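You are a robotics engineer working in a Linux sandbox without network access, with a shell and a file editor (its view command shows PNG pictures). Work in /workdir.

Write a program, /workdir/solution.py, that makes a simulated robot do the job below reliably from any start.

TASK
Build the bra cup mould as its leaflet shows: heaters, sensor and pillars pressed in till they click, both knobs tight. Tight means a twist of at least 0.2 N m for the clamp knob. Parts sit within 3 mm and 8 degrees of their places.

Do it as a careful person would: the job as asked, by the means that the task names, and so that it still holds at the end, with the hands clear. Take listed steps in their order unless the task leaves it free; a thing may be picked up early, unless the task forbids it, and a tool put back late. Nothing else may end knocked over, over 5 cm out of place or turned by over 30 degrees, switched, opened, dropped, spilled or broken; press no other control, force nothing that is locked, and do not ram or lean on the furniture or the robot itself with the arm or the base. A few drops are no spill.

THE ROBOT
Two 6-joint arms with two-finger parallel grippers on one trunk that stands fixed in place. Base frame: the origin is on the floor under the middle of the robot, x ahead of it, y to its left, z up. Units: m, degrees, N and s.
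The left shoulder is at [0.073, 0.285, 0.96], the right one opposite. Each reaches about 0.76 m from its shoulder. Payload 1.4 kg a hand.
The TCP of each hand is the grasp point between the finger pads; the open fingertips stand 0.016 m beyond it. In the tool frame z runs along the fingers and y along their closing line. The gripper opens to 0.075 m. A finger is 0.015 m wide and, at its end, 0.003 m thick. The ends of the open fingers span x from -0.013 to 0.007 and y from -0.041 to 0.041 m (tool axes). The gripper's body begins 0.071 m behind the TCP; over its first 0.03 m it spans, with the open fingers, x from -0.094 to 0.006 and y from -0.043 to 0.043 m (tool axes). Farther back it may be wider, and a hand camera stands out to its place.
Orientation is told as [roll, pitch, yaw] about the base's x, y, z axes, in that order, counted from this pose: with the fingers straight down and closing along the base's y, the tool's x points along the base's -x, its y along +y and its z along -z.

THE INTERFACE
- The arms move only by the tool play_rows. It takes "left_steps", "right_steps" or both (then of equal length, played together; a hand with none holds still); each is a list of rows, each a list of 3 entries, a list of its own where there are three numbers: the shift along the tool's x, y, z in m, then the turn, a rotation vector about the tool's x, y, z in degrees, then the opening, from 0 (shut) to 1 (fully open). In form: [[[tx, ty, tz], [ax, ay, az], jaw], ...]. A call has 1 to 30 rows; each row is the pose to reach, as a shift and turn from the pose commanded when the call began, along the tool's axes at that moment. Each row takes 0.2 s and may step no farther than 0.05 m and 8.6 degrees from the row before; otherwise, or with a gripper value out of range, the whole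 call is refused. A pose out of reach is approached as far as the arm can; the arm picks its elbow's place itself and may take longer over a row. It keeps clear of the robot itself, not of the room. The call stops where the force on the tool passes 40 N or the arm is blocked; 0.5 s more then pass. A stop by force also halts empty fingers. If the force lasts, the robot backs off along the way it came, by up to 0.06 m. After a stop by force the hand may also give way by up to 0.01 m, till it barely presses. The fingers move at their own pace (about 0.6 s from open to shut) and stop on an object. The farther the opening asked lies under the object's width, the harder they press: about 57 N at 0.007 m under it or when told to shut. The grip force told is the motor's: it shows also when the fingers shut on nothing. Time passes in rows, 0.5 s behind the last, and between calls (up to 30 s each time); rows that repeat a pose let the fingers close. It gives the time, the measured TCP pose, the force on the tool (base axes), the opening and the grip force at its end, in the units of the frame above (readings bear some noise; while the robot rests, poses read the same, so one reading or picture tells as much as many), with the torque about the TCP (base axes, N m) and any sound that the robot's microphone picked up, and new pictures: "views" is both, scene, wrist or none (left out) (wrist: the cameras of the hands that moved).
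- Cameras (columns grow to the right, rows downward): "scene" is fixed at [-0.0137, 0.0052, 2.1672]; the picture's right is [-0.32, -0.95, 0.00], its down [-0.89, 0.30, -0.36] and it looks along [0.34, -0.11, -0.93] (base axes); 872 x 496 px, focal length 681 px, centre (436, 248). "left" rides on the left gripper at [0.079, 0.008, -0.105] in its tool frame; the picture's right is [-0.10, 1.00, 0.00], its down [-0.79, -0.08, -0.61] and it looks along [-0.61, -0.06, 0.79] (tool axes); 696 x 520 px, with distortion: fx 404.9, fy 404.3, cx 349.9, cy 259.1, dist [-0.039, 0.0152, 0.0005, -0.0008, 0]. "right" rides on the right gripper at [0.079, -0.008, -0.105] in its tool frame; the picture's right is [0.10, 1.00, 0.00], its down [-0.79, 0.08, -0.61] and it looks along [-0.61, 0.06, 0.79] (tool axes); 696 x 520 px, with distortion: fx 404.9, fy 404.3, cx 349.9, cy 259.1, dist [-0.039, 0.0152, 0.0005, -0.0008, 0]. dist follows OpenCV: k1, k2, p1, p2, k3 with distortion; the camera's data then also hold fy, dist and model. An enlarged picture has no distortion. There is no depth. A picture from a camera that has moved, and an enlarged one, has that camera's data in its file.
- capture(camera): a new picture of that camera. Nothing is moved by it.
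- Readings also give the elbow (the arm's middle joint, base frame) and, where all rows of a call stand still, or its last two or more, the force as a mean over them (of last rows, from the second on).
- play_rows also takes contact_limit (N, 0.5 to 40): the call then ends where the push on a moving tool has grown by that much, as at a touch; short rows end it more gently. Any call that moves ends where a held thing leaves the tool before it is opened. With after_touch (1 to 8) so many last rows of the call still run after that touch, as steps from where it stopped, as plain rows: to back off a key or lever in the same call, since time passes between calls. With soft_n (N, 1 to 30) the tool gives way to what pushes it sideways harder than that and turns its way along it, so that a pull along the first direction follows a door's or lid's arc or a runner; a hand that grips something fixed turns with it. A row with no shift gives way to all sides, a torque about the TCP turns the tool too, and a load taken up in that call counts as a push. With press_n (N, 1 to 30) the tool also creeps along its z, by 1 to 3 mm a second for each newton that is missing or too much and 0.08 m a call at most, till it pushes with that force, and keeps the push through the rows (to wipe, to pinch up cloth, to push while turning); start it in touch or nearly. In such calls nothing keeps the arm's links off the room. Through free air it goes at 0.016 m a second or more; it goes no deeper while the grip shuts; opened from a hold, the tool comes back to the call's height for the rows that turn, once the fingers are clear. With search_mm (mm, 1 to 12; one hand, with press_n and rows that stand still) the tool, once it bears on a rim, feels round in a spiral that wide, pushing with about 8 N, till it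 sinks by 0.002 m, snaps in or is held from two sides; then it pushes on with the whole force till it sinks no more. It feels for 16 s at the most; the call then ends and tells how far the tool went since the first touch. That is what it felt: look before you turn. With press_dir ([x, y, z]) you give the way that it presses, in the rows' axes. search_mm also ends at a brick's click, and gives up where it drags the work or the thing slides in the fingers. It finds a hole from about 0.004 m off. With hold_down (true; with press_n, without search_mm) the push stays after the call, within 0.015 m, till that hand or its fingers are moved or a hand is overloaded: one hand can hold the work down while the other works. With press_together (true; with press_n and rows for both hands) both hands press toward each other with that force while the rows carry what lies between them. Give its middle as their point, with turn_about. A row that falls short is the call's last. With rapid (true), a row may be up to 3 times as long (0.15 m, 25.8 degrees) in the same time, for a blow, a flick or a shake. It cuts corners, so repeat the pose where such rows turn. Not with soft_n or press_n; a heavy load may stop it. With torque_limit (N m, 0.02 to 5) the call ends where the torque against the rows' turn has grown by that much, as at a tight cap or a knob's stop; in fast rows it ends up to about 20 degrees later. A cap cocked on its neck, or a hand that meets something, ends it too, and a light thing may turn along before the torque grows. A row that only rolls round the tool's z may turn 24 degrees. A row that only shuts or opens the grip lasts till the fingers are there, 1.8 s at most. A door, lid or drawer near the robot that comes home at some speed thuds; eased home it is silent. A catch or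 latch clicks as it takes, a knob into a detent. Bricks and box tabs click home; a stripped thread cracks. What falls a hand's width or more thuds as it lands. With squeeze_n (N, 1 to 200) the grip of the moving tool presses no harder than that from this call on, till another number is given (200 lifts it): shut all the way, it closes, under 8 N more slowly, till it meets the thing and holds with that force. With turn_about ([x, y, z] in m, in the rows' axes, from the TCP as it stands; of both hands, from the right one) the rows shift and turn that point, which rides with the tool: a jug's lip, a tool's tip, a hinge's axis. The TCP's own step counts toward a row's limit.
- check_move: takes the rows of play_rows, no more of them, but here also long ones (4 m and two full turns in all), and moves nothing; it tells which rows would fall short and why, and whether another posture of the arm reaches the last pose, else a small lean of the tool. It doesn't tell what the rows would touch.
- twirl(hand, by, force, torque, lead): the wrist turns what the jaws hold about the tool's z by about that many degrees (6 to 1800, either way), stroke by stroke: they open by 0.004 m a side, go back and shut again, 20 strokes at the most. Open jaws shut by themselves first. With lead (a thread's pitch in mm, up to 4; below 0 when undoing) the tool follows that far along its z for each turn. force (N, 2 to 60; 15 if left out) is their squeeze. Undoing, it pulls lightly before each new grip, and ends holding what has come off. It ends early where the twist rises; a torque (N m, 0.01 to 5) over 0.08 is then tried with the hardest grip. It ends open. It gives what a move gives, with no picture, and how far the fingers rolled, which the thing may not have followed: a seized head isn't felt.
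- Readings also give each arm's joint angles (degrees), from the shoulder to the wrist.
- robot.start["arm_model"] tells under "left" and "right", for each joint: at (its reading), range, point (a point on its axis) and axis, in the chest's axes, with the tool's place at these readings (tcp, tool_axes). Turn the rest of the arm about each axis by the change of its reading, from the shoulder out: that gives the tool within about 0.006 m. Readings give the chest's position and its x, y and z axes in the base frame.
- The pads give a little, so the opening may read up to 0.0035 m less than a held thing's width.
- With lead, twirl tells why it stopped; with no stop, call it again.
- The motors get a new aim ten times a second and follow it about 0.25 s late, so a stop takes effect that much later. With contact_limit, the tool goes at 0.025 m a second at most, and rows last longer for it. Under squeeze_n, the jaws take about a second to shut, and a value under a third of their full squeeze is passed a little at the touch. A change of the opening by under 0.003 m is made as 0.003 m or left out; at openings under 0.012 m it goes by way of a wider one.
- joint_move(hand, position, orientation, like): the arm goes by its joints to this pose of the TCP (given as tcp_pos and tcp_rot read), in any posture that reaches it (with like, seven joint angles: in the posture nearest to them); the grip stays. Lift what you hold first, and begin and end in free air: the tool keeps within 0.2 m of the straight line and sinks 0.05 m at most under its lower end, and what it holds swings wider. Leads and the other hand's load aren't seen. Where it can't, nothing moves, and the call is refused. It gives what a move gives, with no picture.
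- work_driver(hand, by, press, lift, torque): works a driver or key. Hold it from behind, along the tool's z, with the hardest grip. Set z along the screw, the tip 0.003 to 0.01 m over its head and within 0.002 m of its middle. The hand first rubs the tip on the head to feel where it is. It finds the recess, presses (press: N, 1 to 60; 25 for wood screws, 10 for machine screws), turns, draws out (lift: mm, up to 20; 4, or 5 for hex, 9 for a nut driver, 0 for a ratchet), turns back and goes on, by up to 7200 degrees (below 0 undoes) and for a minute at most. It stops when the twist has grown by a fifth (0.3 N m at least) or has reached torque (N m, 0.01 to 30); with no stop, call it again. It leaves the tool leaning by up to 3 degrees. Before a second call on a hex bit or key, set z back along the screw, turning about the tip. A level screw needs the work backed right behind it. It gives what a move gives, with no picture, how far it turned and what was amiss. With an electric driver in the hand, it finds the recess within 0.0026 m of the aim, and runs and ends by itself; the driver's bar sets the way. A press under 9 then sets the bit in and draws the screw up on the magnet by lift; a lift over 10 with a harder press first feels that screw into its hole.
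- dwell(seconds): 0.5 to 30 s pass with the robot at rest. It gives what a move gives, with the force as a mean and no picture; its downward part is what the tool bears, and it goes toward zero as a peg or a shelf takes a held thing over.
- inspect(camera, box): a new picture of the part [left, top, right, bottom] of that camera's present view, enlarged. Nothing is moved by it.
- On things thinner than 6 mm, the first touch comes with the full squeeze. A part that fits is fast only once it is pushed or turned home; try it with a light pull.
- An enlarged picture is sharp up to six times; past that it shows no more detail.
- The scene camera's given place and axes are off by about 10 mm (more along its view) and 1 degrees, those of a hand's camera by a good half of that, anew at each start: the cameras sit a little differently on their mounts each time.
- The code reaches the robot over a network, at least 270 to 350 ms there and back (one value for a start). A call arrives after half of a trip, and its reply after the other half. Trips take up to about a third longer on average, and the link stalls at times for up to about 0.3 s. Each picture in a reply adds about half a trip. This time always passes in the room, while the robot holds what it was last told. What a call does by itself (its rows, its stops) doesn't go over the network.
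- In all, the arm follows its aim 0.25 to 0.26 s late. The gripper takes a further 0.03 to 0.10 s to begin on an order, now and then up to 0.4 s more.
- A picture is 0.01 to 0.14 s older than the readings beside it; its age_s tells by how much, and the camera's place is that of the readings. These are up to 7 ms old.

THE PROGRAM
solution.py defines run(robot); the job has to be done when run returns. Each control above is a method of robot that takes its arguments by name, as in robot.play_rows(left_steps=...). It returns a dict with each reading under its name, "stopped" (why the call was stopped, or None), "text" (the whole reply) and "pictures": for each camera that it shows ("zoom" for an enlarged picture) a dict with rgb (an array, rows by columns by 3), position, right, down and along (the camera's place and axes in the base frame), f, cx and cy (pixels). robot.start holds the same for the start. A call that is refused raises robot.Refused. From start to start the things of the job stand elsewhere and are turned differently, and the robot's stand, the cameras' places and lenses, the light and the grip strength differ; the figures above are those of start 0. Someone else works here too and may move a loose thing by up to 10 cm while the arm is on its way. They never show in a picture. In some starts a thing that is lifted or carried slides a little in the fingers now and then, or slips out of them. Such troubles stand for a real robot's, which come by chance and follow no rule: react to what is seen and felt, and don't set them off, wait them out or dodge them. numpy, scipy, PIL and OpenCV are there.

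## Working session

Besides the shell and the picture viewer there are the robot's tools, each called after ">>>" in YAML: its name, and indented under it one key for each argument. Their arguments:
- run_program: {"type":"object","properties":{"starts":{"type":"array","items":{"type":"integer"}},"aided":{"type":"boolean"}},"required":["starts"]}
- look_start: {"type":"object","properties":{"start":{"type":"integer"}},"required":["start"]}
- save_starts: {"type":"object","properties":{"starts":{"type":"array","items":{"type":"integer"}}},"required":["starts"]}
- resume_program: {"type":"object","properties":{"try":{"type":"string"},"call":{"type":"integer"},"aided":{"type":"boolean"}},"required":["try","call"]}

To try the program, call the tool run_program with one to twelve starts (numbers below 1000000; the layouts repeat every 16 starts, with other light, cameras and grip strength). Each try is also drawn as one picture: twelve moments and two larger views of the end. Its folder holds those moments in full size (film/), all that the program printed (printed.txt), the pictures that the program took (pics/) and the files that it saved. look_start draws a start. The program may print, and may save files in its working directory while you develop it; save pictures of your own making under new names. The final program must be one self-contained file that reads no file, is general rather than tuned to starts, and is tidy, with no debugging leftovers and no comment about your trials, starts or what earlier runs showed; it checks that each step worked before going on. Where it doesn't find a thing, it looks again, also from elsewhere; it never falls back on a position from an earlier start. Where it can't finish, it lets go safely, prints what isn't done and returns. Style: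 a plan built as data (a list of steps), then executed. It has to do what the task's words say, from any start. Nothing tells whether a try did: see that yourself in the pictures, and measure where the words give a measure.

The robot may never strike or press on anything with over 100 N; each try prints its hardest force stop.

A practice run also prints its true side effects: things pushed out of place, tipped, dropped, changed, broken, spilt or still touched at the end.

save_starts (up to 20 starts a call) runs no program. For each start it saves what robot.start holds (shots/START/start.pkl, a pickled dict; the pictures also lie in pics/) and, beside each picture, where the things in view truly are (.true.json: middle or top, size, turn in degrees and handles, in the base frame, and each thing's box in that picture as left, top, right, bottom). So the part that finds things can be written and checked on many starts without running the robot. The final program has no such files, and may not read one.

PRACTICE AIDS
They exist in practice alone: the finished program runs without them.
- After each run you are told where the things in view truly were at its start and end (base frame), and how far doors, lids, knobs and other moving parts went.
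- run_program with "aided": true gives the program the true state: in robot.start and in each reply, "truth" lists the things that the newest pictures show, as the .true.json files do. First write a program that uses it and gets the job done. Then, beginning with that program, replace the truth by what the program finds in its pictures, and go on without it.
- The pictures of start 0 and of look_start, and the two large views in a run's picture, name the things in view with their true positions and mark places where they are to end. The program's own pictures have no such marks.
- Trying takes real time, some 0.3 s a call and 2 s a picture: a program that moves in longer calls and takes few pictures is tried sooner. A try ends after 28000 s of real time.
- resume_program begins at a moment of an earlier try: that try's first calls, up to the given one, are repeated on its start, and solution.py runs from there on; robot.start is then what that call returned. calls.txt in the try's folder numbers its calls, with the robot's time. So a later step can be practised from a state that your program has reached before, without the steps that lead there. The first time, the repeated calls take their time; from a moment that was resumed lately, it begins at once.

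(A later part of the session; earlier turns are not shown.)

```bash
cd /workdir; wc -l dev/src/*.py dev/src_046/*.py
```

```text
    24 dev/src/00_head.py
   130 dev/src/10_geometry.py
   321 dev/src/20_picture.py
   271 dev/src/30_arm.py
   195 dev/src/40_models.py
   172 dev/src/45_finding.py
   116 dev/src/50_motion.py
   353 dev/src/60_bench.py
   194 dev/src/70_planning.py
   305 dev/src/80_handling.py
   116 dev/src/82_room.py
    73 dev/src/85_knobs.py
   160 dev/src/90_plan.py
    24 dev/src_046/00_head.py
   130 dev/src_046/10_geometry.py
   315 dev/src_046/20_picture.py
   262 dev/src_046/30_arm.py
   181 dev/src_046/40_models.py
   140 dev/src_046/45_finding.py
   116 dev/src_046/50_motion.py
   353 dev/src_046/60_bench.py
   194 dev/src_046/70_planning.py
   305 dev/src_046/80_handling.py
   116 dev/src_046/82_room.py
    73 dev/src_046/85_knobs.py
   160 dev/src_046/90_plan.py
  4799 total
```

```bash
cd /workdir; cat dev/src/00_head.py dev/src/10_geometry.py dev/src/20_picture.py
```

```text
"""Builds the bra cup mould of the leaflet with two soft arms.

The world frame is the robot's base frame, levelled on the mould's plate. All lengths are in
metres and all angles in radians. Poses are 4 x 4 matrices, or stacks of them.
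"""
import contextlib
import itertools
from dataclasses import dataclass, field, replace
from functools import cached_property, lru_cache

import cv2
import numpy as np
from scipy.optimize import least_squares
from scipy.spatial import cKDTree
from scipy.spatial.transform import Rotation

MM = 0.001
DEG = np.pi / 180
TABLE = 0.74
X, Y, Z = np.eye(3)


class Trouble(Exception):
    """A step did not work as meant."""
# ------------------------------------------------------------------ geometry


def unit(v):
    return v / np.maximum(np.linalg.norm(v, axis=-1, keepdims=True), 1e-12)


def shift(x=0.0, y=0.0, z=0.0):
    x, y, z = np.broadcast_arrays(x, y, z)
    T = np.tile(np.eye(4), x.shape + (1, 1))
    T[..., 0, 3], T[..., 1, 3], T[..., 2, 3] = x, y, z
    return T


def rot(axis, angle):
    """Turn about the x, y or z axis."""
    i, j = {"x": (1, 2), "y": (2, 0), "z": (0, 1)}[axis]
    T = np.tile(np.eye(4), np.shape(angle) + (1, 1))
    T[..., i, i] = T[..., j, j] = np.cos(angle)
    T[..., j, i], T[..., i, j] = np.sin(angle), -np.sin(angle)
    return T


def pose(position, axes):
    T = shift(*position)
    T[:3, :3] = axes
    return T


def inverse(T):
    return np.linalg.inv(T)


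def apply(T, points):
    return points @ np.swapaxes(T[..., :3, :3], -1, -2) + T[..., None, :3, 3]


def moved(T, twist):
    """T shifted by twist[:3] and turned about its own origin by twist[3:], in world axes."""
    return pose(T[:3, 3] + twist[:3], Rotation.from_rotvec(twist[3:]).as_matrix() @ T[:3, :3])


def difference(A, B):
    """The twist that takes B to A."""
    turn = Rotation.from_matrix(A[..., :3, :3] @ np.swapaxes(B[..., :3, :3], -1, -2)).as_rotvec()
    return np.concatenate([A[..., :3, 3] - B[..., :3, 3], turn], -1)


def between(A, B, count):
    """Poses on the straight way from A to B, without A."""
    twist = difference(B, A)
    return np.array([moved(A, twist * k / count) for k in range(1, count + 1)])


def raised(T, height):
    return shift(z=height) @ T


def flat(T, height=0.0):
    """The pose laid level at a height."""
    return shift(*T[:2, 3], height) @ rot("z", np.arctan2(T[1, 0], T[0, 0]))


def angle_between(a, b):
    return np.arccos(np.clip(np.sum(unit(a) * unit(b), -1), -1, 1))


def tool_axes(heading, tilt, spin=0.0):
    """Fingers down, leaning by tilt toward heading with the camera below, then spun."""
    return rot("z", heading) @ rot("y", np.pi - tilt) @ rot("z", spin)


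def grid(*values):
    return [v.ravel() for v in np.meshgrid(*values, indexing="ij")]


class Solids:
    """A set of boxes and cylinders, with signed distances and sight lines."""

    def __init__(self, poses=(), halves=(), rounds=()):
        self.poses = np.reshape(poses, (-1, 4, 4))
        self.halves = np.reshape(halves, (-1, 3))
        self.rounds = np.array(rounds, bool)

    def __add__(self, other):
        return Solids(np.r_[self.poses, other.poses], np.r_[self.halves, other.halves],
                      np.r_[self.rounds, other.rounds])

    def at(self, T):
        return Solids(T @ self.poses, self.halves, self.rounds)

    def distance(self, points, far=0.06):
        """Distance of each point from the nearest solid, told up to far."""
        cloud = points.reshape(-1, 3)
        result = np.full(len(cloud), far)
        x, y, z = np.ascontiguousarray(cloud.T)
        for T, half, is_round in zip(self.poses, self.halves, self.rounds):
            span = np.abs(T[:3, :3]) @ half + far
            near = np.flatnonzero((np.abs(z - T[2, 3]) < span[2]) & (np.abs(x - T[0, 3]) < span[0])
                                  & (np.abs(y - T[1, 3]) < span[1]))
            if len(near):
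                local = np.abs((cloud[near] - T[:3, 3]) @ T[:3, :3])
                if is_round:
                    local[:, 0], local[:, 1] = np.hypot(local[:, 0], local[:, 1]), -1.0
                out = local - half
                gap = np.linalg.norm(np.maximum(out, 0), axis=1) + np.minimum(out.max(1), 0)
                result[near] = np.minimum(result[near], gap)
        return result.reshape(points.shape[:-1])

    def hide(self, points, eye, depth=0.3 * MM):
        """Which points lie behind a solid that is shrunk by depth, seen from the eye."""
        axes, half = self.poses[:, :3, :3], (self.halves - depth)[:, None]
        start = (points - self.poses[:, None, :3, 3]) @ axes
        way = (eye - points) @ axes + 1e-12
        enter, leave = (-start - half * np.sign(way)) / way, (-start + half * np.sign(way)) / way
        a, b = np.sum(way[..., :2] ** 2, 2), np.sum((start * way)[..., :2], 2)
        root = np.sqrt(np.maximum(b * b - a * (np.sum(start[..., :2] ** 2, 2) - half[..., 0] ** 2), 0))
        enter[self.rounds, :, :2] = ((-b - root) / a)[self.rounds, :, None]
        leave[self.rounds, :, :2] = ((-b + root) / a)[self.rounds, :, None]
        return np.any(np.maximum(enter.max(2), 0.002) < np.minimum(leave.min(2), 0.9), 0)


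def box(x, y, z):
    """A box from its three ranges."""
    span = np.array([x, y, z], float)
    return Solids([shift(*span.mean(1))], [(span[:, 1] - span[:, 0]) / 2], [False])


def cylinder(radius, z, x=0.0, y=0.0):
    return Solids([shift(x, y, (z[0] + z[1]) / 2)], [[radius, radius, (z[1] - z[0]) / 2]], [True])
# ------------------------------------------------------------------ pictures and outline fitting

EDGE = 0.012


def given_place(data):
    """The camera's pose as the robot tells it."""
    axes = np.stack([data["right"], data["down"], data["along"]], 1)
    return pose(data["position"], Rotation.from_matrix(axes).as_matrix())


class Picture:
    """A pinhole picture, the pose of its camera in the world and the tone in which that shows the table."""

    def __init__(self, rgb, f, centre, place, table_tone=None):
        self.rgb, self.f, self.centre, self.place, self.table_tone = rgb, f, np.array(centre, float), place, table_tone
        self.screen = Solids()
        self.clear = np.pad(np.ones(np.subtract(rgb.shape[:2], 8), np.uint8), 4)

    @classmethod
    def of(cls, data, place, table_tone):
        rgb, f = np.ascontiguousarray(data["rgb"]), data["f"]
        cx, cy = data["cx"] - 0.5, data["cy"] - 0.5
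        if np.any(data.get("dist", 0)):
            lens = np.array([[f, 0, cx], [0, data.get("fy", f), cy], [0, 0, 1]])
            pinhole = np.array([[f, 0, cx], [0, f, cy], [0, 0, 1]])
            maps = cv2.initUndistortRectifyMap(lens, np.array(data["dist"], float), None, pinhole,
                                               rgb.shape[1::-1], cv2.CV_32FC1)
            rgb = cv2.remap(rgb, *maps, cv2.INTER_CUBIC, borderMode=cv2.BORDER_REPLICATE)
        return cls(rgb, f, (cx, cy), place, table_tone)

    @property
    @lru_cache(maxsize=5)
    def tone(self):
        return cv2.GaussianBlur(np.log(self.rgb.astype(np.float32) + 25), (0, 0), 0.8)

    @property
    def eye(self):
        return self.place[:3, 3]

    def project(self, points):
        local = (points - self.eye) @ self.place[:3, :3]
        return local[..., :2] / np.maximum(local[..., 2:], 1e-3) * self.f + self.centre

    def sees(self, pixels):
        u, v = pixels[..., 0], pixels[..., 1]
        return (u > 4) & (v > 4) & (u < self.clear.shape[1] - 5) & (v < self.clear.shape[0] - 5)

    def on_level(self, pixels, height):
        """Where the sight lines of these pixels cross a level plane."""
        slopes = (pixels - self.centre) / self.f
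        rays = np.concatenate([slopes, np.ones_like(slopes[..., :1])], -1) @ self.place[:3, :3].T
        return self.eye + rays * (height - self.eye[2]) / np.minimum(rays[..., 2:], -1e-3)

    def pixel_size(self, point):
        return max((point - self.eye) @ self.place[:3, 2], 0.7 * np.linalg.norm(point - self.eye)) / self.f

    def sample(self, image, pixels):
        """Values of an image of this picture's size at a 2-d array of pixels."""
        return cv2.remap(image, pixels.astype(np.float32), None, cv2.INTER_LINEAR,
                         borderMode=cv2.BORDER_REPLICATE)

    def edges(self, pixels, normals, signs, reach):
        """Offset along each normal of the best edge within reach, and its strength."""
        step = 0.5
        offsets = np.arange(-np.ceil(reach / step) - 2, np.ceil(reach / step) + 3) * step
        line = pixels[:, None] + normals[:, None] * offsets[:, None]
        side = normals[:, None, ::-1] * [1.2, -1.2]
        tone = sum(self.sample(self.tone, line + k * side) for k in (-1, 0, 1)) / 3
        slope = (tone[:, 2:] - tone[:, :-2]) / (2 * step)
        strength = np.sqrt(np.mean(slope ** 2, 2))
        strength[slope.mean(2) * signs[:, None] < 0] *= 0.1
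        left, middle, right = strength[:, :-2], strength[:, 1:-1], strength[:, 2:]
        offsets = offsets[2:-2]
        merit = np.sqrt(middle) * np.exp(-0.5 * (offsets / reach) ** 2)
        best = np.arange(len(pixels)), (merit * ((middle >= left) & (middle >= right))).argmax(1)
        a, b, c = left[best], middle[best], right[best]
        fine = np.clip(0.5 * (a - c) / np.minimum(a - 2 * b + c, -1e-6), -0.5, 0.5)
        gaps = offsets[best[1]] + fine * step
        found = (pixels + normals * gaps[:, None])[:, None] + side * np.array([-2, -1, 0, 1, 2])[:, None]
        tone = self.sample(self.tone, found)
        ripple = np.sqrt(np.mean((tone[:, 2:] - tone[:, :-2]) ** 2, (1, 2))) / 2.4
        return gaps, np.maximum(b - 1.5 * ripple, 0) * ((b >= a) & (b >= c))

    def cover(self, solids):
        """Take the parts of the picture that lie behind these boxes out of sight."""
        self.screen += solids
        for T, half in zip(solids.poses, solids.halves):
            corners = apply(T, np.stack(grid(*[np.linspace(-h, h, 5) for h in half]), 1))
            corners = corners[(corners - self.eye) @ self.place[:3, 2] > 0.02]
            if len(corners):
                cv2.fillConvexPoly(self.clear, cv2.convexHull(self.project(corners).astype(np.int32)), 0)
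        return self

    @cached_property
    def open_view(self):
        """Where a small thing shows whole."""
        return cv2.erode(self.clear, disc(24))

    @cached_property
    def blue_things(self):
        """This picture with nothing in it but the shadows of its blue things, with the gaps in a coil closed."""
        excess = self.tone[..., 2] - self.tone[..., 0]
        blue = cv2.morphologyEx(np.clip((excess - np.median(excess) - 0.25) / 0.3, 0, 1), cv2.MORPH_CLOSE, disc(9))
        grey = cv2.pyrDown(220 - 150 * blue).astype(np.uint8)
        return Picture(np.dstack([grey] * 3), self.f / 2, self.centre / 2, self.place).cover(self.screen)

    @property
    @lru_cache(maxsize=3)
    def edge_ways(self):
        """For eight directions, how plainly an edge runs that way, from 0 to 100."""
        across, down = (cv2.Sobel(self.tone, -1, *order) / 8 for order in ((1, 0), (0, 1)))
        xx, xy, yy = (cv2.transform(a * b, np.full((1, 3), 1 / 3)) for a, b in ((across, across), (across, down), (down, down)))
        strength = 100 * np.clip(np.sqrt(xx + yy) / (3 * EDGE), 0, 1)
        ways = np.float32([(np.cos(k * np.pi / 8), np.sin(k * np.pi / 8)) for k in range(8)])
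        return [(strength * cv2.pow((s * s * xx - 2 * s * c * xy + c * c * yy) / (xx + yy + 1e-9), 8)).astype(np.uint8) for c, s in ways]


@lru_cache(maxsize=4)
def edge_maps(picture, slack):
    """For eight directions, how much more plainly than others an edge runs that way within some pixels."""
    maps = np.array([sum(cv2.dilate(way, disc(r)) for r in (slack // 2, slack)) // 2 for way in picture.edge_ways])
    return (maps.view(np.int8) - (maps.sum(0, np.int16) // 16).astype(np.int8)) * picture.clear.view(np.int8)


def disc(radius):
    return cv2.getStructuringElement(cv2.MORPH_ELLIPSE, (2 * radius + 1, 2 * radius + 1))


@dataclass
class Shape:
    """A body: solids that fill it and the lines that show in pictures.

    rings are (x, y, z, radius, sign, bevel) about the z axis, with sign 1 where they are darker inside.
    cones are (x, y, z0, radius0, z1, radius1) and show by their flanks. lines are pairs of points.
    Of a shadow only the outer edge shows.
    """
    solids: Solids
    rings: list = field(default_factory=list)
    cones: list = field(default_factory=list)
    lines: list = field(default_factory=list)
    shadow: bool = False

    def plus(self, other, at):
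        """This shape with another one standing at a point."""
        x, y, z = at
        return Shape(self.solids + other.solids.at(shift(*at)),
                     self.rings + [np.add(ring, (x, y, z, 0, 0, 0)) for ring in other.rings],
                     self.cones + [np.add(cone, (x, y, z, 0, z, 0)) for cone in other.cones],
                     self.lines + [np.add(line, at) for line in other.lines])

    def outline(self, T, eye, spacing):
        """Points, tangents and contrast signs of the lines at pose T, hidden ones too."""
        eye = apply(inverse(T), eye[None])[0]
        parts = []

        def add_line(a, b):
            count = min(max(int(np.linalg.norm(b - a) / spacing), 2), 40)
            along = (np.arange(count)[:, None] + 0.5) / count
            parts.append((a + (b - a) * along, np.tile(unit(b - a), (count, 1)), np.zeros(count)))

        for x, y, z, radius, sign, bevel in self.rings:
            count = min(max(int(2 * np.pi * radius / spacing), 12), 96)
            angle = np.arange(count)[:, None] * 2 * np.pi / count
            out = np.cos(angle) * X + np.sin(angle) * Y
            if self.shadow:
                out = out[(out @ (eye - [x, y, z]) > radius) != ((eye[2] > z) == (z > self.solids.poses[0, 2, 3]))]
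            aside = np.abs(out @ (eye - [x, y, z]) - radius)[:, None]
            share = aside / (aside + abs(eye[2] - z) + 1e-9)
            parts.append(([x, y, z] + (radius - share * abs(bevel)) * out - (1 - share) * bevel * Z, np.cross(Z, out),
                          np.full(len(out), sign * np.sign(eye[2] - z))))
        for x, y, z0, r0, z1, r1 in self.cones:
            cosine = (r0 + (eye[2] - z0) * (r1 - r0) / (z1 - z0)) / max(np.hypot(eye[0] - x, eye[1] - y), 1e-6)
            if abs(cosine) < 0.9:
                for sense in (-1, 1):
                    angle = np.arctan2(eye[1] - y, eye[0] - x) + sense * np.arccos(cosine)
                    out = np.array([np.cos(angle), np.sin(angle), 0])
                    add_line([x, y, z0] + r0 * out, [x, y, z1] + r1 * out)
        for a, b in self.lines:
            add_line(np.array(a, float), np.array(b, float))
        points, tangents, signs = (np.concatenate(column) for column in zip(*parts))
        return apply(T, points), tangents @ T[:3, :3].T, signs

    def trace(self, picture, T, others=None):
        """The visible outline at pose T: world points, pixels, normals and signs."""
        points, tangents, signs = self.outline(T, picture.eye, 3 * picture.pixel_size(T[:3, 3]))
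        pixels = picture.project(points)
        run = picture.project(points + 0.1 * MM * tangents) - pixels
        normals = unit(run)[:, ::-1] * [-1, 1]
        seen = picture.sees(pixels) & (np.hypot(*run.T) * ((points - picture.eye) @ picture.place[:3, 2]) > 0.032 * MM * picture.f)
        seen[seen] = ~self.solids.at(T).hide(points[seen], picture.eye)
        seen[seen] = ~(picture.screen + (others or Solids())).hide(points[seen], picture.eye, -0.9 * MM)
        return points[seen], pixels[seen], normals[seen], signs[seen]


@dataclass
class Fit:
    """A fitted pose, the share of the visible outline that lies on edges, and its size.

    colour is the share of a part's painted patch that shows its colour, where enough of that is in view.
    """
    pose: np.ndarray
    support: float
    count: int
    colour: float = np.nan

    @property
    def merit(self):
        return self.support ** 2 * self.count ** 0.25


def freedom(shifts, turns, axes=np.eye(3)):
    """Twists by which a pose may be expected to be off, along and about these axes."""
    twists = np.zeros((6, 6))
    twists[:3, :3], twists[3:, 3:] = axes * np.multiply(shifts, MM), axes * np.multiply(turns, DEG)
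    return twists


def fit_outline(pictures, shape, start, twists, reach, others=None):
    """Move a shape along the twists till its outline lies on the pictures' edges."""
    amounts, T, found = np.zeros(twists.shape[1]), start, Fit(start, 0.0, 0)
    for share in (1.0, 0.6, 0.3, 0.1, 0.0):
        rows, gaps, strengths, widths, bearings = [], [], [], [], []
        for picture in pictures:
            points, pixels, normals, signs = shape.trace(picture, T, others)
            if len(points) < 4:
                continue
            width = max(2.0, share * reach / picture.pixel_size(T[:3, 3]))
            gap, strength = picture.edges(pixels, normals, signs, width)
            local = (points - picture.eye) @ picture.place[:3, :3]
            pull = np.c_[normals, -np.sum(normals * local[:, :2], 1) / local[:, 2]] * picture.f / local[:, 2:]
            pull = pull @ picture.place[:3, :3].T
            rows.append(np.c_[pull, np.cross(points - T[:3, 3], pull)] @ twists)
            gaps.append(gap), strengths.append(strength), widths.append(np.full(len(gap), width))
            bearings.append(np.arctan2(normals[:, 1], normals[:, 0]) % np.pi // (np.pi / 6))
        if not rows:
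            return found
        rows, gaps, strengths, widths, bearings = map(np.concatenate, (rows, gaps, strengths, widths, bearings))
        trust = np.clip(strengths / (3 * EDGE), 0, 1) ** 2
        step = np.zeros_like(amounts)
        for tightness in (1.0, 0.5, 0.3, 0.3):
            weight = trust / (1 + ((gaps - rows @ step) / (tightness * widths)) ** 2) ** 2 / (0.4 * widths) ** 2
            step = np.linalg.solve(rows.T * weight @ rows + np.eye(len(step)), rows.T * weight @ gaps - amounts)
        amounts = amounts + step
        T = moved(start, twists @ amounts)
        rarity = 1 / (np.sum(bearings[:, None] == bearings, 1) + 0.15 * len(gaps))
        found = Fit(T, np.average((strengths > 0.6 * EDGE) & (np.abs(gaps - rows @ step) < 1.0), weights=rarity), len(gaps))
    return found


def outline_scores(picture, shape, poses, offsets, slack):
    """How well a shape's outline meets the picture's edges, for each pose and each shift of it."""
    pixel = picture.pixel_size(poses[0][:3, 3])
    maps = edge_maps(picture, int(np.clip(round(slack / pixel), 1, 10)))
    (rows, columns), axes = picture.clear.shape, picture.place[:3, :3]
    shifts = np.float32(offsets @ axes).T[:, :, None]
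    scores = []
    for T in poses:
        points, tangents, _ = shape.outline(T, picture.eye, max(4 * pixel, 2 * slack))
        run = picture.project(points + 0.1 * MM * tangents) - picture.project(points)
        directions = np.round(np.arctan2(run[:, 1], run[:, 0]) / (np.pi / 8)).astype(np.int32) % 8
        x, y, z = np.float32((points - picture.eye) @ axes).T[:, None] + shifts
        scale = float(picture.f) / np.maximum(z, 0.01)
        u = np.clip(x * scale + float(picture.centre[0] + 0.5), 0, columns - 1).astype(np.int32)
        v = np.clip(y * scale + float(picture.centre[1] + 0.5), 0, rows - 1).astype(np.int32)
        at = v * columns + u
        scores.append(maps.take(at + directions * rows * columns).sum(1) / (picture.clear.take(at).sum(1) + 0.3 * len(points)))
    return np.array(scores) / 100


def search_outline(pictures, shape, poses, offsets, slack, count):
    """The few shifted poses at which a shape's outline best meets the pictures' edges."""
    scores = sum(outline_scores(picture, shape, poses, offsets, slack) for picture in pictures)
    return [(scores[k].max(), shift(*offsets[scores[k].argmax()]) @ poses[k]) for k in np.argsort(-scores.max(1))[:count]]


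def dark_holes(picture, height):
    """Middles (as complex numbers) and diameters of the round dark spots on a level plane."""
    grey = cv2.GaussianBlur(picture.rgb.max(2), (0, 0), 0.7)
    middles, sizes = [], []
    for level in np.geomspace(14, 130, 9):
        for contour in cv2.findContours((grey < level).astype(np.uint8), cv2.RETR_LIST, cv2.CHAIN_APPROX_NONE)[0]:
            if not 10 <= len(contour) <= 500 or cv2.contourArea(contour, True) > 0:
                continue
            rim = (picture.on_level(contour[:, 0].astype(float), height)[:, :2] / MM).astype(np.float32)
            (x, y), (short, long), _ = cv2.fitEllipse(rim)
            if 3 < short and long < min(40, 1.5 * short) and cv2.contourArea(rim) > 0.72 * short * long:
                middle = complex(x, y) * MM
                size = (short + long) / 2 * MM + picture.pixel_size(np.array([x * MM, y * MM, height]))
                twins = [k for k, m in enumerate(middles) if abs(m - middle) < 3 * MM]
                if twins:
                    middles[twins[0]], sizes[twins[0]] = middle, size
                else:
                    middles.append(middle), sizes.append(size)
    return np.array(middles), np.array(sizes)


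def match_holes(picture, pattern, height, slack, near=None):
    """Find a pattern of (x, y, radius) holes: the pose, and the pixels of the matched holes."""
    seen, sizes = dark_holes(picture, height)
    if len(seen) < 4:
        return None, {}
    model = pattern[:, 0] + 1j * pattern[:, 1]
    alike = np.abs(np.log(sizes[:, None] / 2 / pattern[:, 2])) < 0.35
    spot, hole = np.nonzero(alike)
    a, b = np.triu_indices(len(spot), 1)
    a, b = a[hole[a] != hole[b]], b[hole[a] != hole[b]]
    turn = (seen[spot[a]] - seen[spot[b]]) / (model[hole[a]] - model[hole[b]])
    origin = seen[spot[a]] - turn * model[hole[a]]
    keep = np.abs(np.abs(turn) - 1) < slack
    if near is not None:
        keep &= (np.abs(origin - complex(*near[:2, 3])) < 0.09) & (np.abs(turn - complex(*near[:2, 0])) < 0.35)
    if not keep.any():
        return None, {}
    turn, origin = turn[keep], origin[keep]
    gaps = np.abs((turn[:, None] * model + origin[:, None])[:, None] - seen[:, None]) + ~alike
    tolerance = 2 * MM + 0.05 * slack
    best = (np.maximum(0, 1 - (gaps.min(1) / tolerance) ** 2).sum(1) + 0.2 * turn.real).argmax()
    pixels = picture.project(np.c_[seen.real, seen.imag, np.full(len(seen), height)])
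    matched = {k: pixels[gap.argmin()] for k, gap in enumerate(gaps[best].T) if gap.min() < tolerance}
    return shift(origin[best].real, origin[best].imag, height) @ rot("z", np.angle(turn[best])), matched
```

```bash
cd /workdir; cat dev/src/30_arm.py
```

```text
# ------------------------------------------------------------------ the arms

SHOULDER, UPPER_ARM, FOREARM, WRIST, HAND_LENGTH, HAND_OFFSET = 0.02, 0.264, 0.2522, 0.074, 0.1663, 0.044
ELBOW_BEND = 13.76 * DEG
JOINT_RANGE = np.array([[-146, -86.8, 4, -86.8, -86.8, -116.8], [171, 116.8, 174, 86.8, 86.8, 116.8]]) * DEG
STIFFNESS = np.array([80.0, 80.0, 80.0, 10.0, 10.0, 10.0])
FRICTION = np.array([0.24, 0.85, 0.6, 0.4, 0.46, 0.42]) * DEG
AIM_NOISE = 0.35 * DEG
GEAR_GIVE = np.array([0.05, 0.07, 0.03, 0.4, 0.2, 0.0]) * DEG
GEAR_PLAY = np.array([0.2, 0.0, 0.0, 0.08, 0.07, 0.07]) * DEG
PLAY_TORQUE = np.array([0.2, 0.2, 0.2, 0.04, 0.04, 0.04])
LINK_MASSES = np.array([1.24, 0.85, 0.46, 0.35, 0.55])
# How far off may be: the base's place and turn, the joint zeros, the camera's place and turn.
ERROR_SIZES = np.repeat([20 * MM, 1.5 * DEG, 3 * DEG, 3 * DEG, 7 * MM, 0.4 * DEG], 3)
FULL_OPENING = 0.075
FOLDED = np.array([0, -40, 100, 76, 0, 0]) * DEG


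def link_frames(q):
    """Frames at the shoulder, the elbow, the two wrist joints and the TCP, in the arm's base."""
    q = np.moveaxis(q, -1, 0)
    shoulder = rot("z", q[0]) @ shift(SHOULDER) @ rot("y", q[1])
    elbow = shoulder @ shift(z=UPPER_ARM) @ rot("y", q[2] - ELBOW_BEND)
    pitch = elbow @ shift(z=FOREARM) @ rot("y", q[3] + ELBOW_BEND)
    yaw = pitch @ shift(z=WRIST) @ rot("x", q[4])
    return shoulder, elbow, pitch, yaw, yaw @ rot("z", q[5]) @ shift(HAND_OFFSET, 0, HAND_LENGTH)


def forward(q):
    return link_frames(q)[-1]


def backward(T):
    """Joint angles for TCP poses in the arm's base; not a number where out of reach."""
    wrist = (T @ shift(-HAND_OFFSET, 0, -HAND_LENGTH))[..., :3, 3]
    heading = np.arctan2(wrist[..., 1], wrist[..., 0])
    turned = rot("z", -heading) @ T
    pitch = np.arctan2(turned[..., 0, 2], turned[..., 2, 2]) % (2 * np.pi)
    yaw = -np.arcsin(np.clip(turned[..., 1, 2], -1, 1))
    rolled = rot("x", -yaw) @ rot("y", -pitch) @ turned
    out = np.hypot(wrist[..., 0], wrist[..., 1]) - SHOULDER - WRIST * np.sin(pitch)
    up = wrist[..., 2] - WRIST * np.cos(pitch)
    cosine = (out ** 2 + up ** 2 - UPPER_ARM ** 2 - FOREARM ** 2) / (2 * UPPER_ARM * FOREARM)
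    bend = np.arccos(np.where(np.abs(cosine) < 1, cosine, np.nan))
    lift = np.arctan2(out, up) - np.arctan2(FOREARM * np.sin(bend), UPPER_ARM + FOREARM * np.cos(bend))
    return np.stack([heading, lift, bend + ELBOW_BEND, pitch - lift - bend - ELBOW_BEND, yaw,
                     np.arctan2(rolled[..., 1, 0], rolled[..., 0, 0])], -1)


def joint_axes(q):
    """A point on each joint's axis, the axes, and the TCP pose."""
    shoulder, elbow, pitch, yaw, tcp = link_frames(q)
    points = np.array([np.zeros(3)] + [T[:3, 3] for T in (shoulder, elbow, pitch, yaw, yaw)])
    return points, np.array([Z, shoulder[:3, 1], elbow[:3, 1], pitch[:3, 1], yaw[:3, 0], yaw[:3, 2]]), tcp


def jacobian(q):
    points, axes, tcp = joint_axes(q)
    return np.c_[np.cross(axes, tcp[:3, 3] - points), axes].T


def holding_torque(q):
    """The torques with which the motors bear the arm's own weight."""
    p, axes, tcp = joint_axes(q)
    centres = np.array([(p[1] + p[2]) / 2, 0.45 * p[2] + 0.55 * p[3], 0.2 * p[3] + 0.8 * p[4], p[4],
                        p[4] + tcp[:3, :3] @ [0.005, 0, 0.085]])
    arms = np.cross(centres[None] - p[:, None], 9.81 * Z) * LINK_MASSES[:, None]
    return np.triu(np.einsum("jmk,jk->jm", arms, axes), -1).sum(1)


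def gear_slip(q, command):
    """How far the links trail what the motors read."""
    torque = STIFFNESS * (command - q) + holding_torque(q)
    return GEAR_GIVE * torque + GEAR_PLAY * np.tanh(torque / PLAY_TORQUE)


class Arm:
    """One arm: its calibrated kinematics, and moves that allow for its friction and softness.

    Joint angles are those of the links; only `motors` and `command` are as the motors read them.
    """

    def __init__(self, robot, side):
        self.robot, self.side = robot, side
        self.sign = 1 if side == "right" else -1
        self.mirror = np.array([self.sign, 1, 1, 1, self.sign, self.sign])
        self.limits = np.sort(JOINT_RANGE * self.mirror, 0)
        self.given_base = shift(0.06, -0.3 * self.sign, 0.96)
        self.errors, self.views = np.zeros(18), []
        self.read(robot.start)
        self.given_mount = inverse(self.given_base @ forward(self.motors)) @ given_place(robot.start["pictures"][side])
        self.command = self.motors.copy()
        self.opening = FULL_OPENING
        self.lags = np.array([-FRICTION, FRICTION])
        self.rising = np.ones(6, bool)
        self.rest, self.table_tone = FOLDED, np.zeros(3)
        self.held = self.grasp = None
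        self.loaded = self.lost = False
        self.heard = ""

    def read(self, reply):
        angles = np.delete(reply[self.side + "_joint angles"], 2) - np.array([0, 0, 0, 0, 90, 0])
        axes = Rotation.from_euler("xyz", reply[self.side + "_tcp_rot"], degrees=True).as_matrix()
        tcp = pose(reply[self.side + "_tcp_pos"], axes) @ rot("y", np.pi)
        self.motors = np.nanmean([angles * DEG * self.mirror, backward(inverse(self.given_base) @ tcp)], 0)
        self.width = reply[self.side + "_width"]
        self.reply = reply

    def call(self, control, **arguments):
        try:
            self.read(getattr(self.robot, control)(**arguments))
        except self.robot.Refused as refusal:
            raise Trouble(f"the {self.side} arm refused a move: {refusal}") from refusal
        self.heard += str(self.reply.get("heard") or "")
        return self.reply

    @property
    def base(self):
        return moved(self.given_base, self.errors[:6])

    @property
    def joints(self):
        return self.motors + self.errors[6:12] - gear_slip(self.motors, self.command)

    @property
    def tool(self):
        return self.base @ forward(self.joints)

    @property
    def mount(self):
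        return moved(self.given_mount, self.errors[12:])

    def solve(self, T):
        return backward(inverse(self.base) @ T)

    def room(self, q):
        """The least angle left to a joint's limit; below zero where out of reach."""
        motors = q - self.errors[6:12]
        room = np.minimum(motors - self.limits[0], self.limits[1] - motors)
        room[..., 2] = np.minimum(room[..., 2], np.minimum(q[..., 2], motors[..., 2]) - ELBOW_BEND - 12 * DEG)
        return np.nan_to_num(room.min(-1), nan=-1.0)

    def calibrate(self, place):
        """Refit the arm's errors, given where its camera truly is now."""
        self.views.append((self.motors - gear_slip(self.motors, self.command), place))
        joints, places = map(np.array, zip(*self.views))

        def misfit(sizes):
            errors = sizes * ERROR_SIZES
            camera = moved(self.given_base, errors[:6]) @ forward(joints + errors[6:12]) @ moved(self.given_mount, errors[12:])
            off = difference(camera @ shift(z=0.2), places @ shift(z=0.2))
            return np.r_[(off / np.repeat([0.5 * MM, 0.12 * DEG], 3)).ravel(), sizes]

        self.errors = least_squares(misfit, self.errors / ERROR_SIZES, loss="soft_l1", f_scale=2.0).x * ERROR_SIZES

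    def resync(self):
        """Make the commanded pose known again, by an absolute move to where the arm is."""
        T = self.given_base @ forward(self.motors)
        angles = Rotation.from_matrix((T @ rot("y", np.pi))[:3, :3]).as_euler("xyz", degrees=True)
        command = self.motors.copy()
        with contextlib.suppress(Trouble):
            self.call("joint_move", hand=self.side, position=T[:3, 3].tolist(), orientation=angles.tolist())
            self.command, self.lost = command, False

    def send(self, commands, **options):
        """Play motor commands as rows, split where they are too long."""
        steps, last = [], self.command
        for command in np.clip(commands, self.limits[0] + 0.3 * DEG, self.limits[1] - 0.3 * DEG):
            command[2] = max(command[2], ELBOW_BEND + 4 * DEG)
            for count in range(1, 80):
                part = np.linspace(last, command, count + 1)
                poses = forward(part)
                twists = difference(poses[1:], poses[:-1])
                if (np.linalg.norm(twists.reshape(-1, 2, 3), axis=2) < [0.045, 8 * DEG]).all():
                    break
            steps += list(part[1:])
            last = command
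        while steps:
            twists = difference(inverse(forward(self.command)) @ forward(np.array(steps[:30])), np.eye(4))
            rows = [[t[:3].tolist(), (t[3:] / DEG).tolist(), self.opening / FULL_OPENING]
                    for t in itertools.takewhile(lambda t: np.linalg.norm(t[3:]) < 160 * DEG, twists)]
            self.call("play_rows", **{self.side + "_steps": rows}, **options)
            self.command, steps = steps[len(rows) - 1], steps[len(rows):]
            if self.reply["stopped"] or "short by" in self.reply["text"]:
                self.command, self.lost = self.motors.copy(), True
                raise Trouble(f"the {self.side} arm was stopped: {self.reply['stopped'] or 'out of reach'}")

    def burden(self, q):
        """The wrench with which the tool bears what it carries."""
        if not self.loaded:
            return np.zeros(6)
        weight = 9.81 * self.held.kind.mass * Z
        lever = forward(q)[:3, :3] @ (inverse(self.grasp.pose) @ shift(z=self.held.kind.middle))[:3, 3]
        return np.r_[weight, np.cross(lever, weight)]

    def follow(self, path, wrench=np.zeros(6), learn=True, opening=None, **options):
        """Lead the links along joint angles, pushing with a wrench (or one for each point), once the fingers have an opening.

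        Each motor that has to move is told to go farther by the lag that its friction causes. In free
        air the lag is learnt from where the arm comes to rest.
        """
        last, commands = self.joints, []
        if opening is not None:
            self.opening, commands = opening, [self.command]
        idle = np.abs(path - last).max(0) < 0.17 * DEG
        for q, push in zip(path, np.broadcast_to(wrench, (len(path), 6))):
            self.rising = np.where(np.abs(q - last) > 0.15 * DEG, q > last, self.rising)
            last = np.where(np.abs(q - last) > 0.15 * DEG, q, last)
            lag = np.where(idle, self.lags.mean(0), np.where(self.rising, self.lags[1], self.lags[0]))
            lag = lag + jacobian(q).T @ (push + self.burden(q)) / STIFFNESS
            commands.append(q - self.errors[6:12] + gear_slip(q, q + lag) + lag)
        self.send(np.array(commands), **options)
        if learn:
            miss = np.clip(path[-1] - self.joints, -2 * DEG, 2 * DEG)
            miss = 0.5 * miss - 0.35 * np.clip(miss, -AIM_NOISE, AIM_NOISE)
            self.lags += miss * np.where([~self.rising, self.rising], 1.0, 0.7)
            middle = np.clip(self.lags.mean(0), -4 * DEG, 4 * DEG)
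            half = np.clip((self.lags[1] - self.lags[0]) / 2, 0.5 * FRICTION, 1.6 * FRICTION)
            self.lags = np.array([middle - half, middle + half])

    def reach(self, poses):
        path = self.solve(poses)
        if self.room(path).min() < -0.5 * DEG:
            raise Trouble(f"the {self.side} arm does not reach")
        return path

    def line(self, T, step=0.015, **options):
        """Move the tool straight to a pose."""
        twist = difference(T, self.tool)
        count = int(max(np.linalg.norm(twist[:3]) / step, np.linalg.norm(twist[3:]) / (5 * DEG))) + 1
        self.follow(self.reach(between(self.tool, T, count)), **options)

    def push(self, poses, forces, way=-Z, **options):
        """Lead the tool through poses where it may touch things, with a force at each; tell whether nothing stopped it."""
        path = self.reach(np.array(poses))
        try:
            self.follow(path, np.outer(np.broadcast_to(forces, len(path)), np.r_[way, 0, 0, 0]), learn=False, **options)
        except Trouble:
            return False
        return True

    def relax(self):
        """Stop pushing, and bear no load."""
        self.loaded = False
        calm = self.motors + self.lags.mean(0)
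        with contextlib.suppress(Trouble):
            self.send(np.linspace(self.command, calm, 2 + int(np.abs(calm - self.command).max() / (3 * DEG)))[1:])

    def miss(self, T):
        """How far the fingers are from a pose."""
        twist = difference(T, self.tool)
        return np.linalg.norm(twist[:3]) + 0.02 * np.linalg.norm(twist[3:])

    def settle(self, T, tolerance=1.5 * MM, tries=3):
        for _ in range(tries):
            if self.miss(T) < tolerance:
                break
            self.line(T)

    def grip(self, opening, **options):
        self.opening = float(np.clip(opening, 0, FULL_OPENING))
        self.send(np.array([self.command]), **options)
        return self.width

    def look(self, box=None):
        """A picture of the hand's camera, enlarged where a box is given."""
        if box is None:
            data = self.robot.capture(camera=self.side)["pictures"][self.side]
        else:
            data = self.robot.inspect(camera=self.side, box=[float(v) for v in box])["pictures"]["zoom"]
        return Picture.of(data, self.tool @ self.mount, self.table_tone)
```

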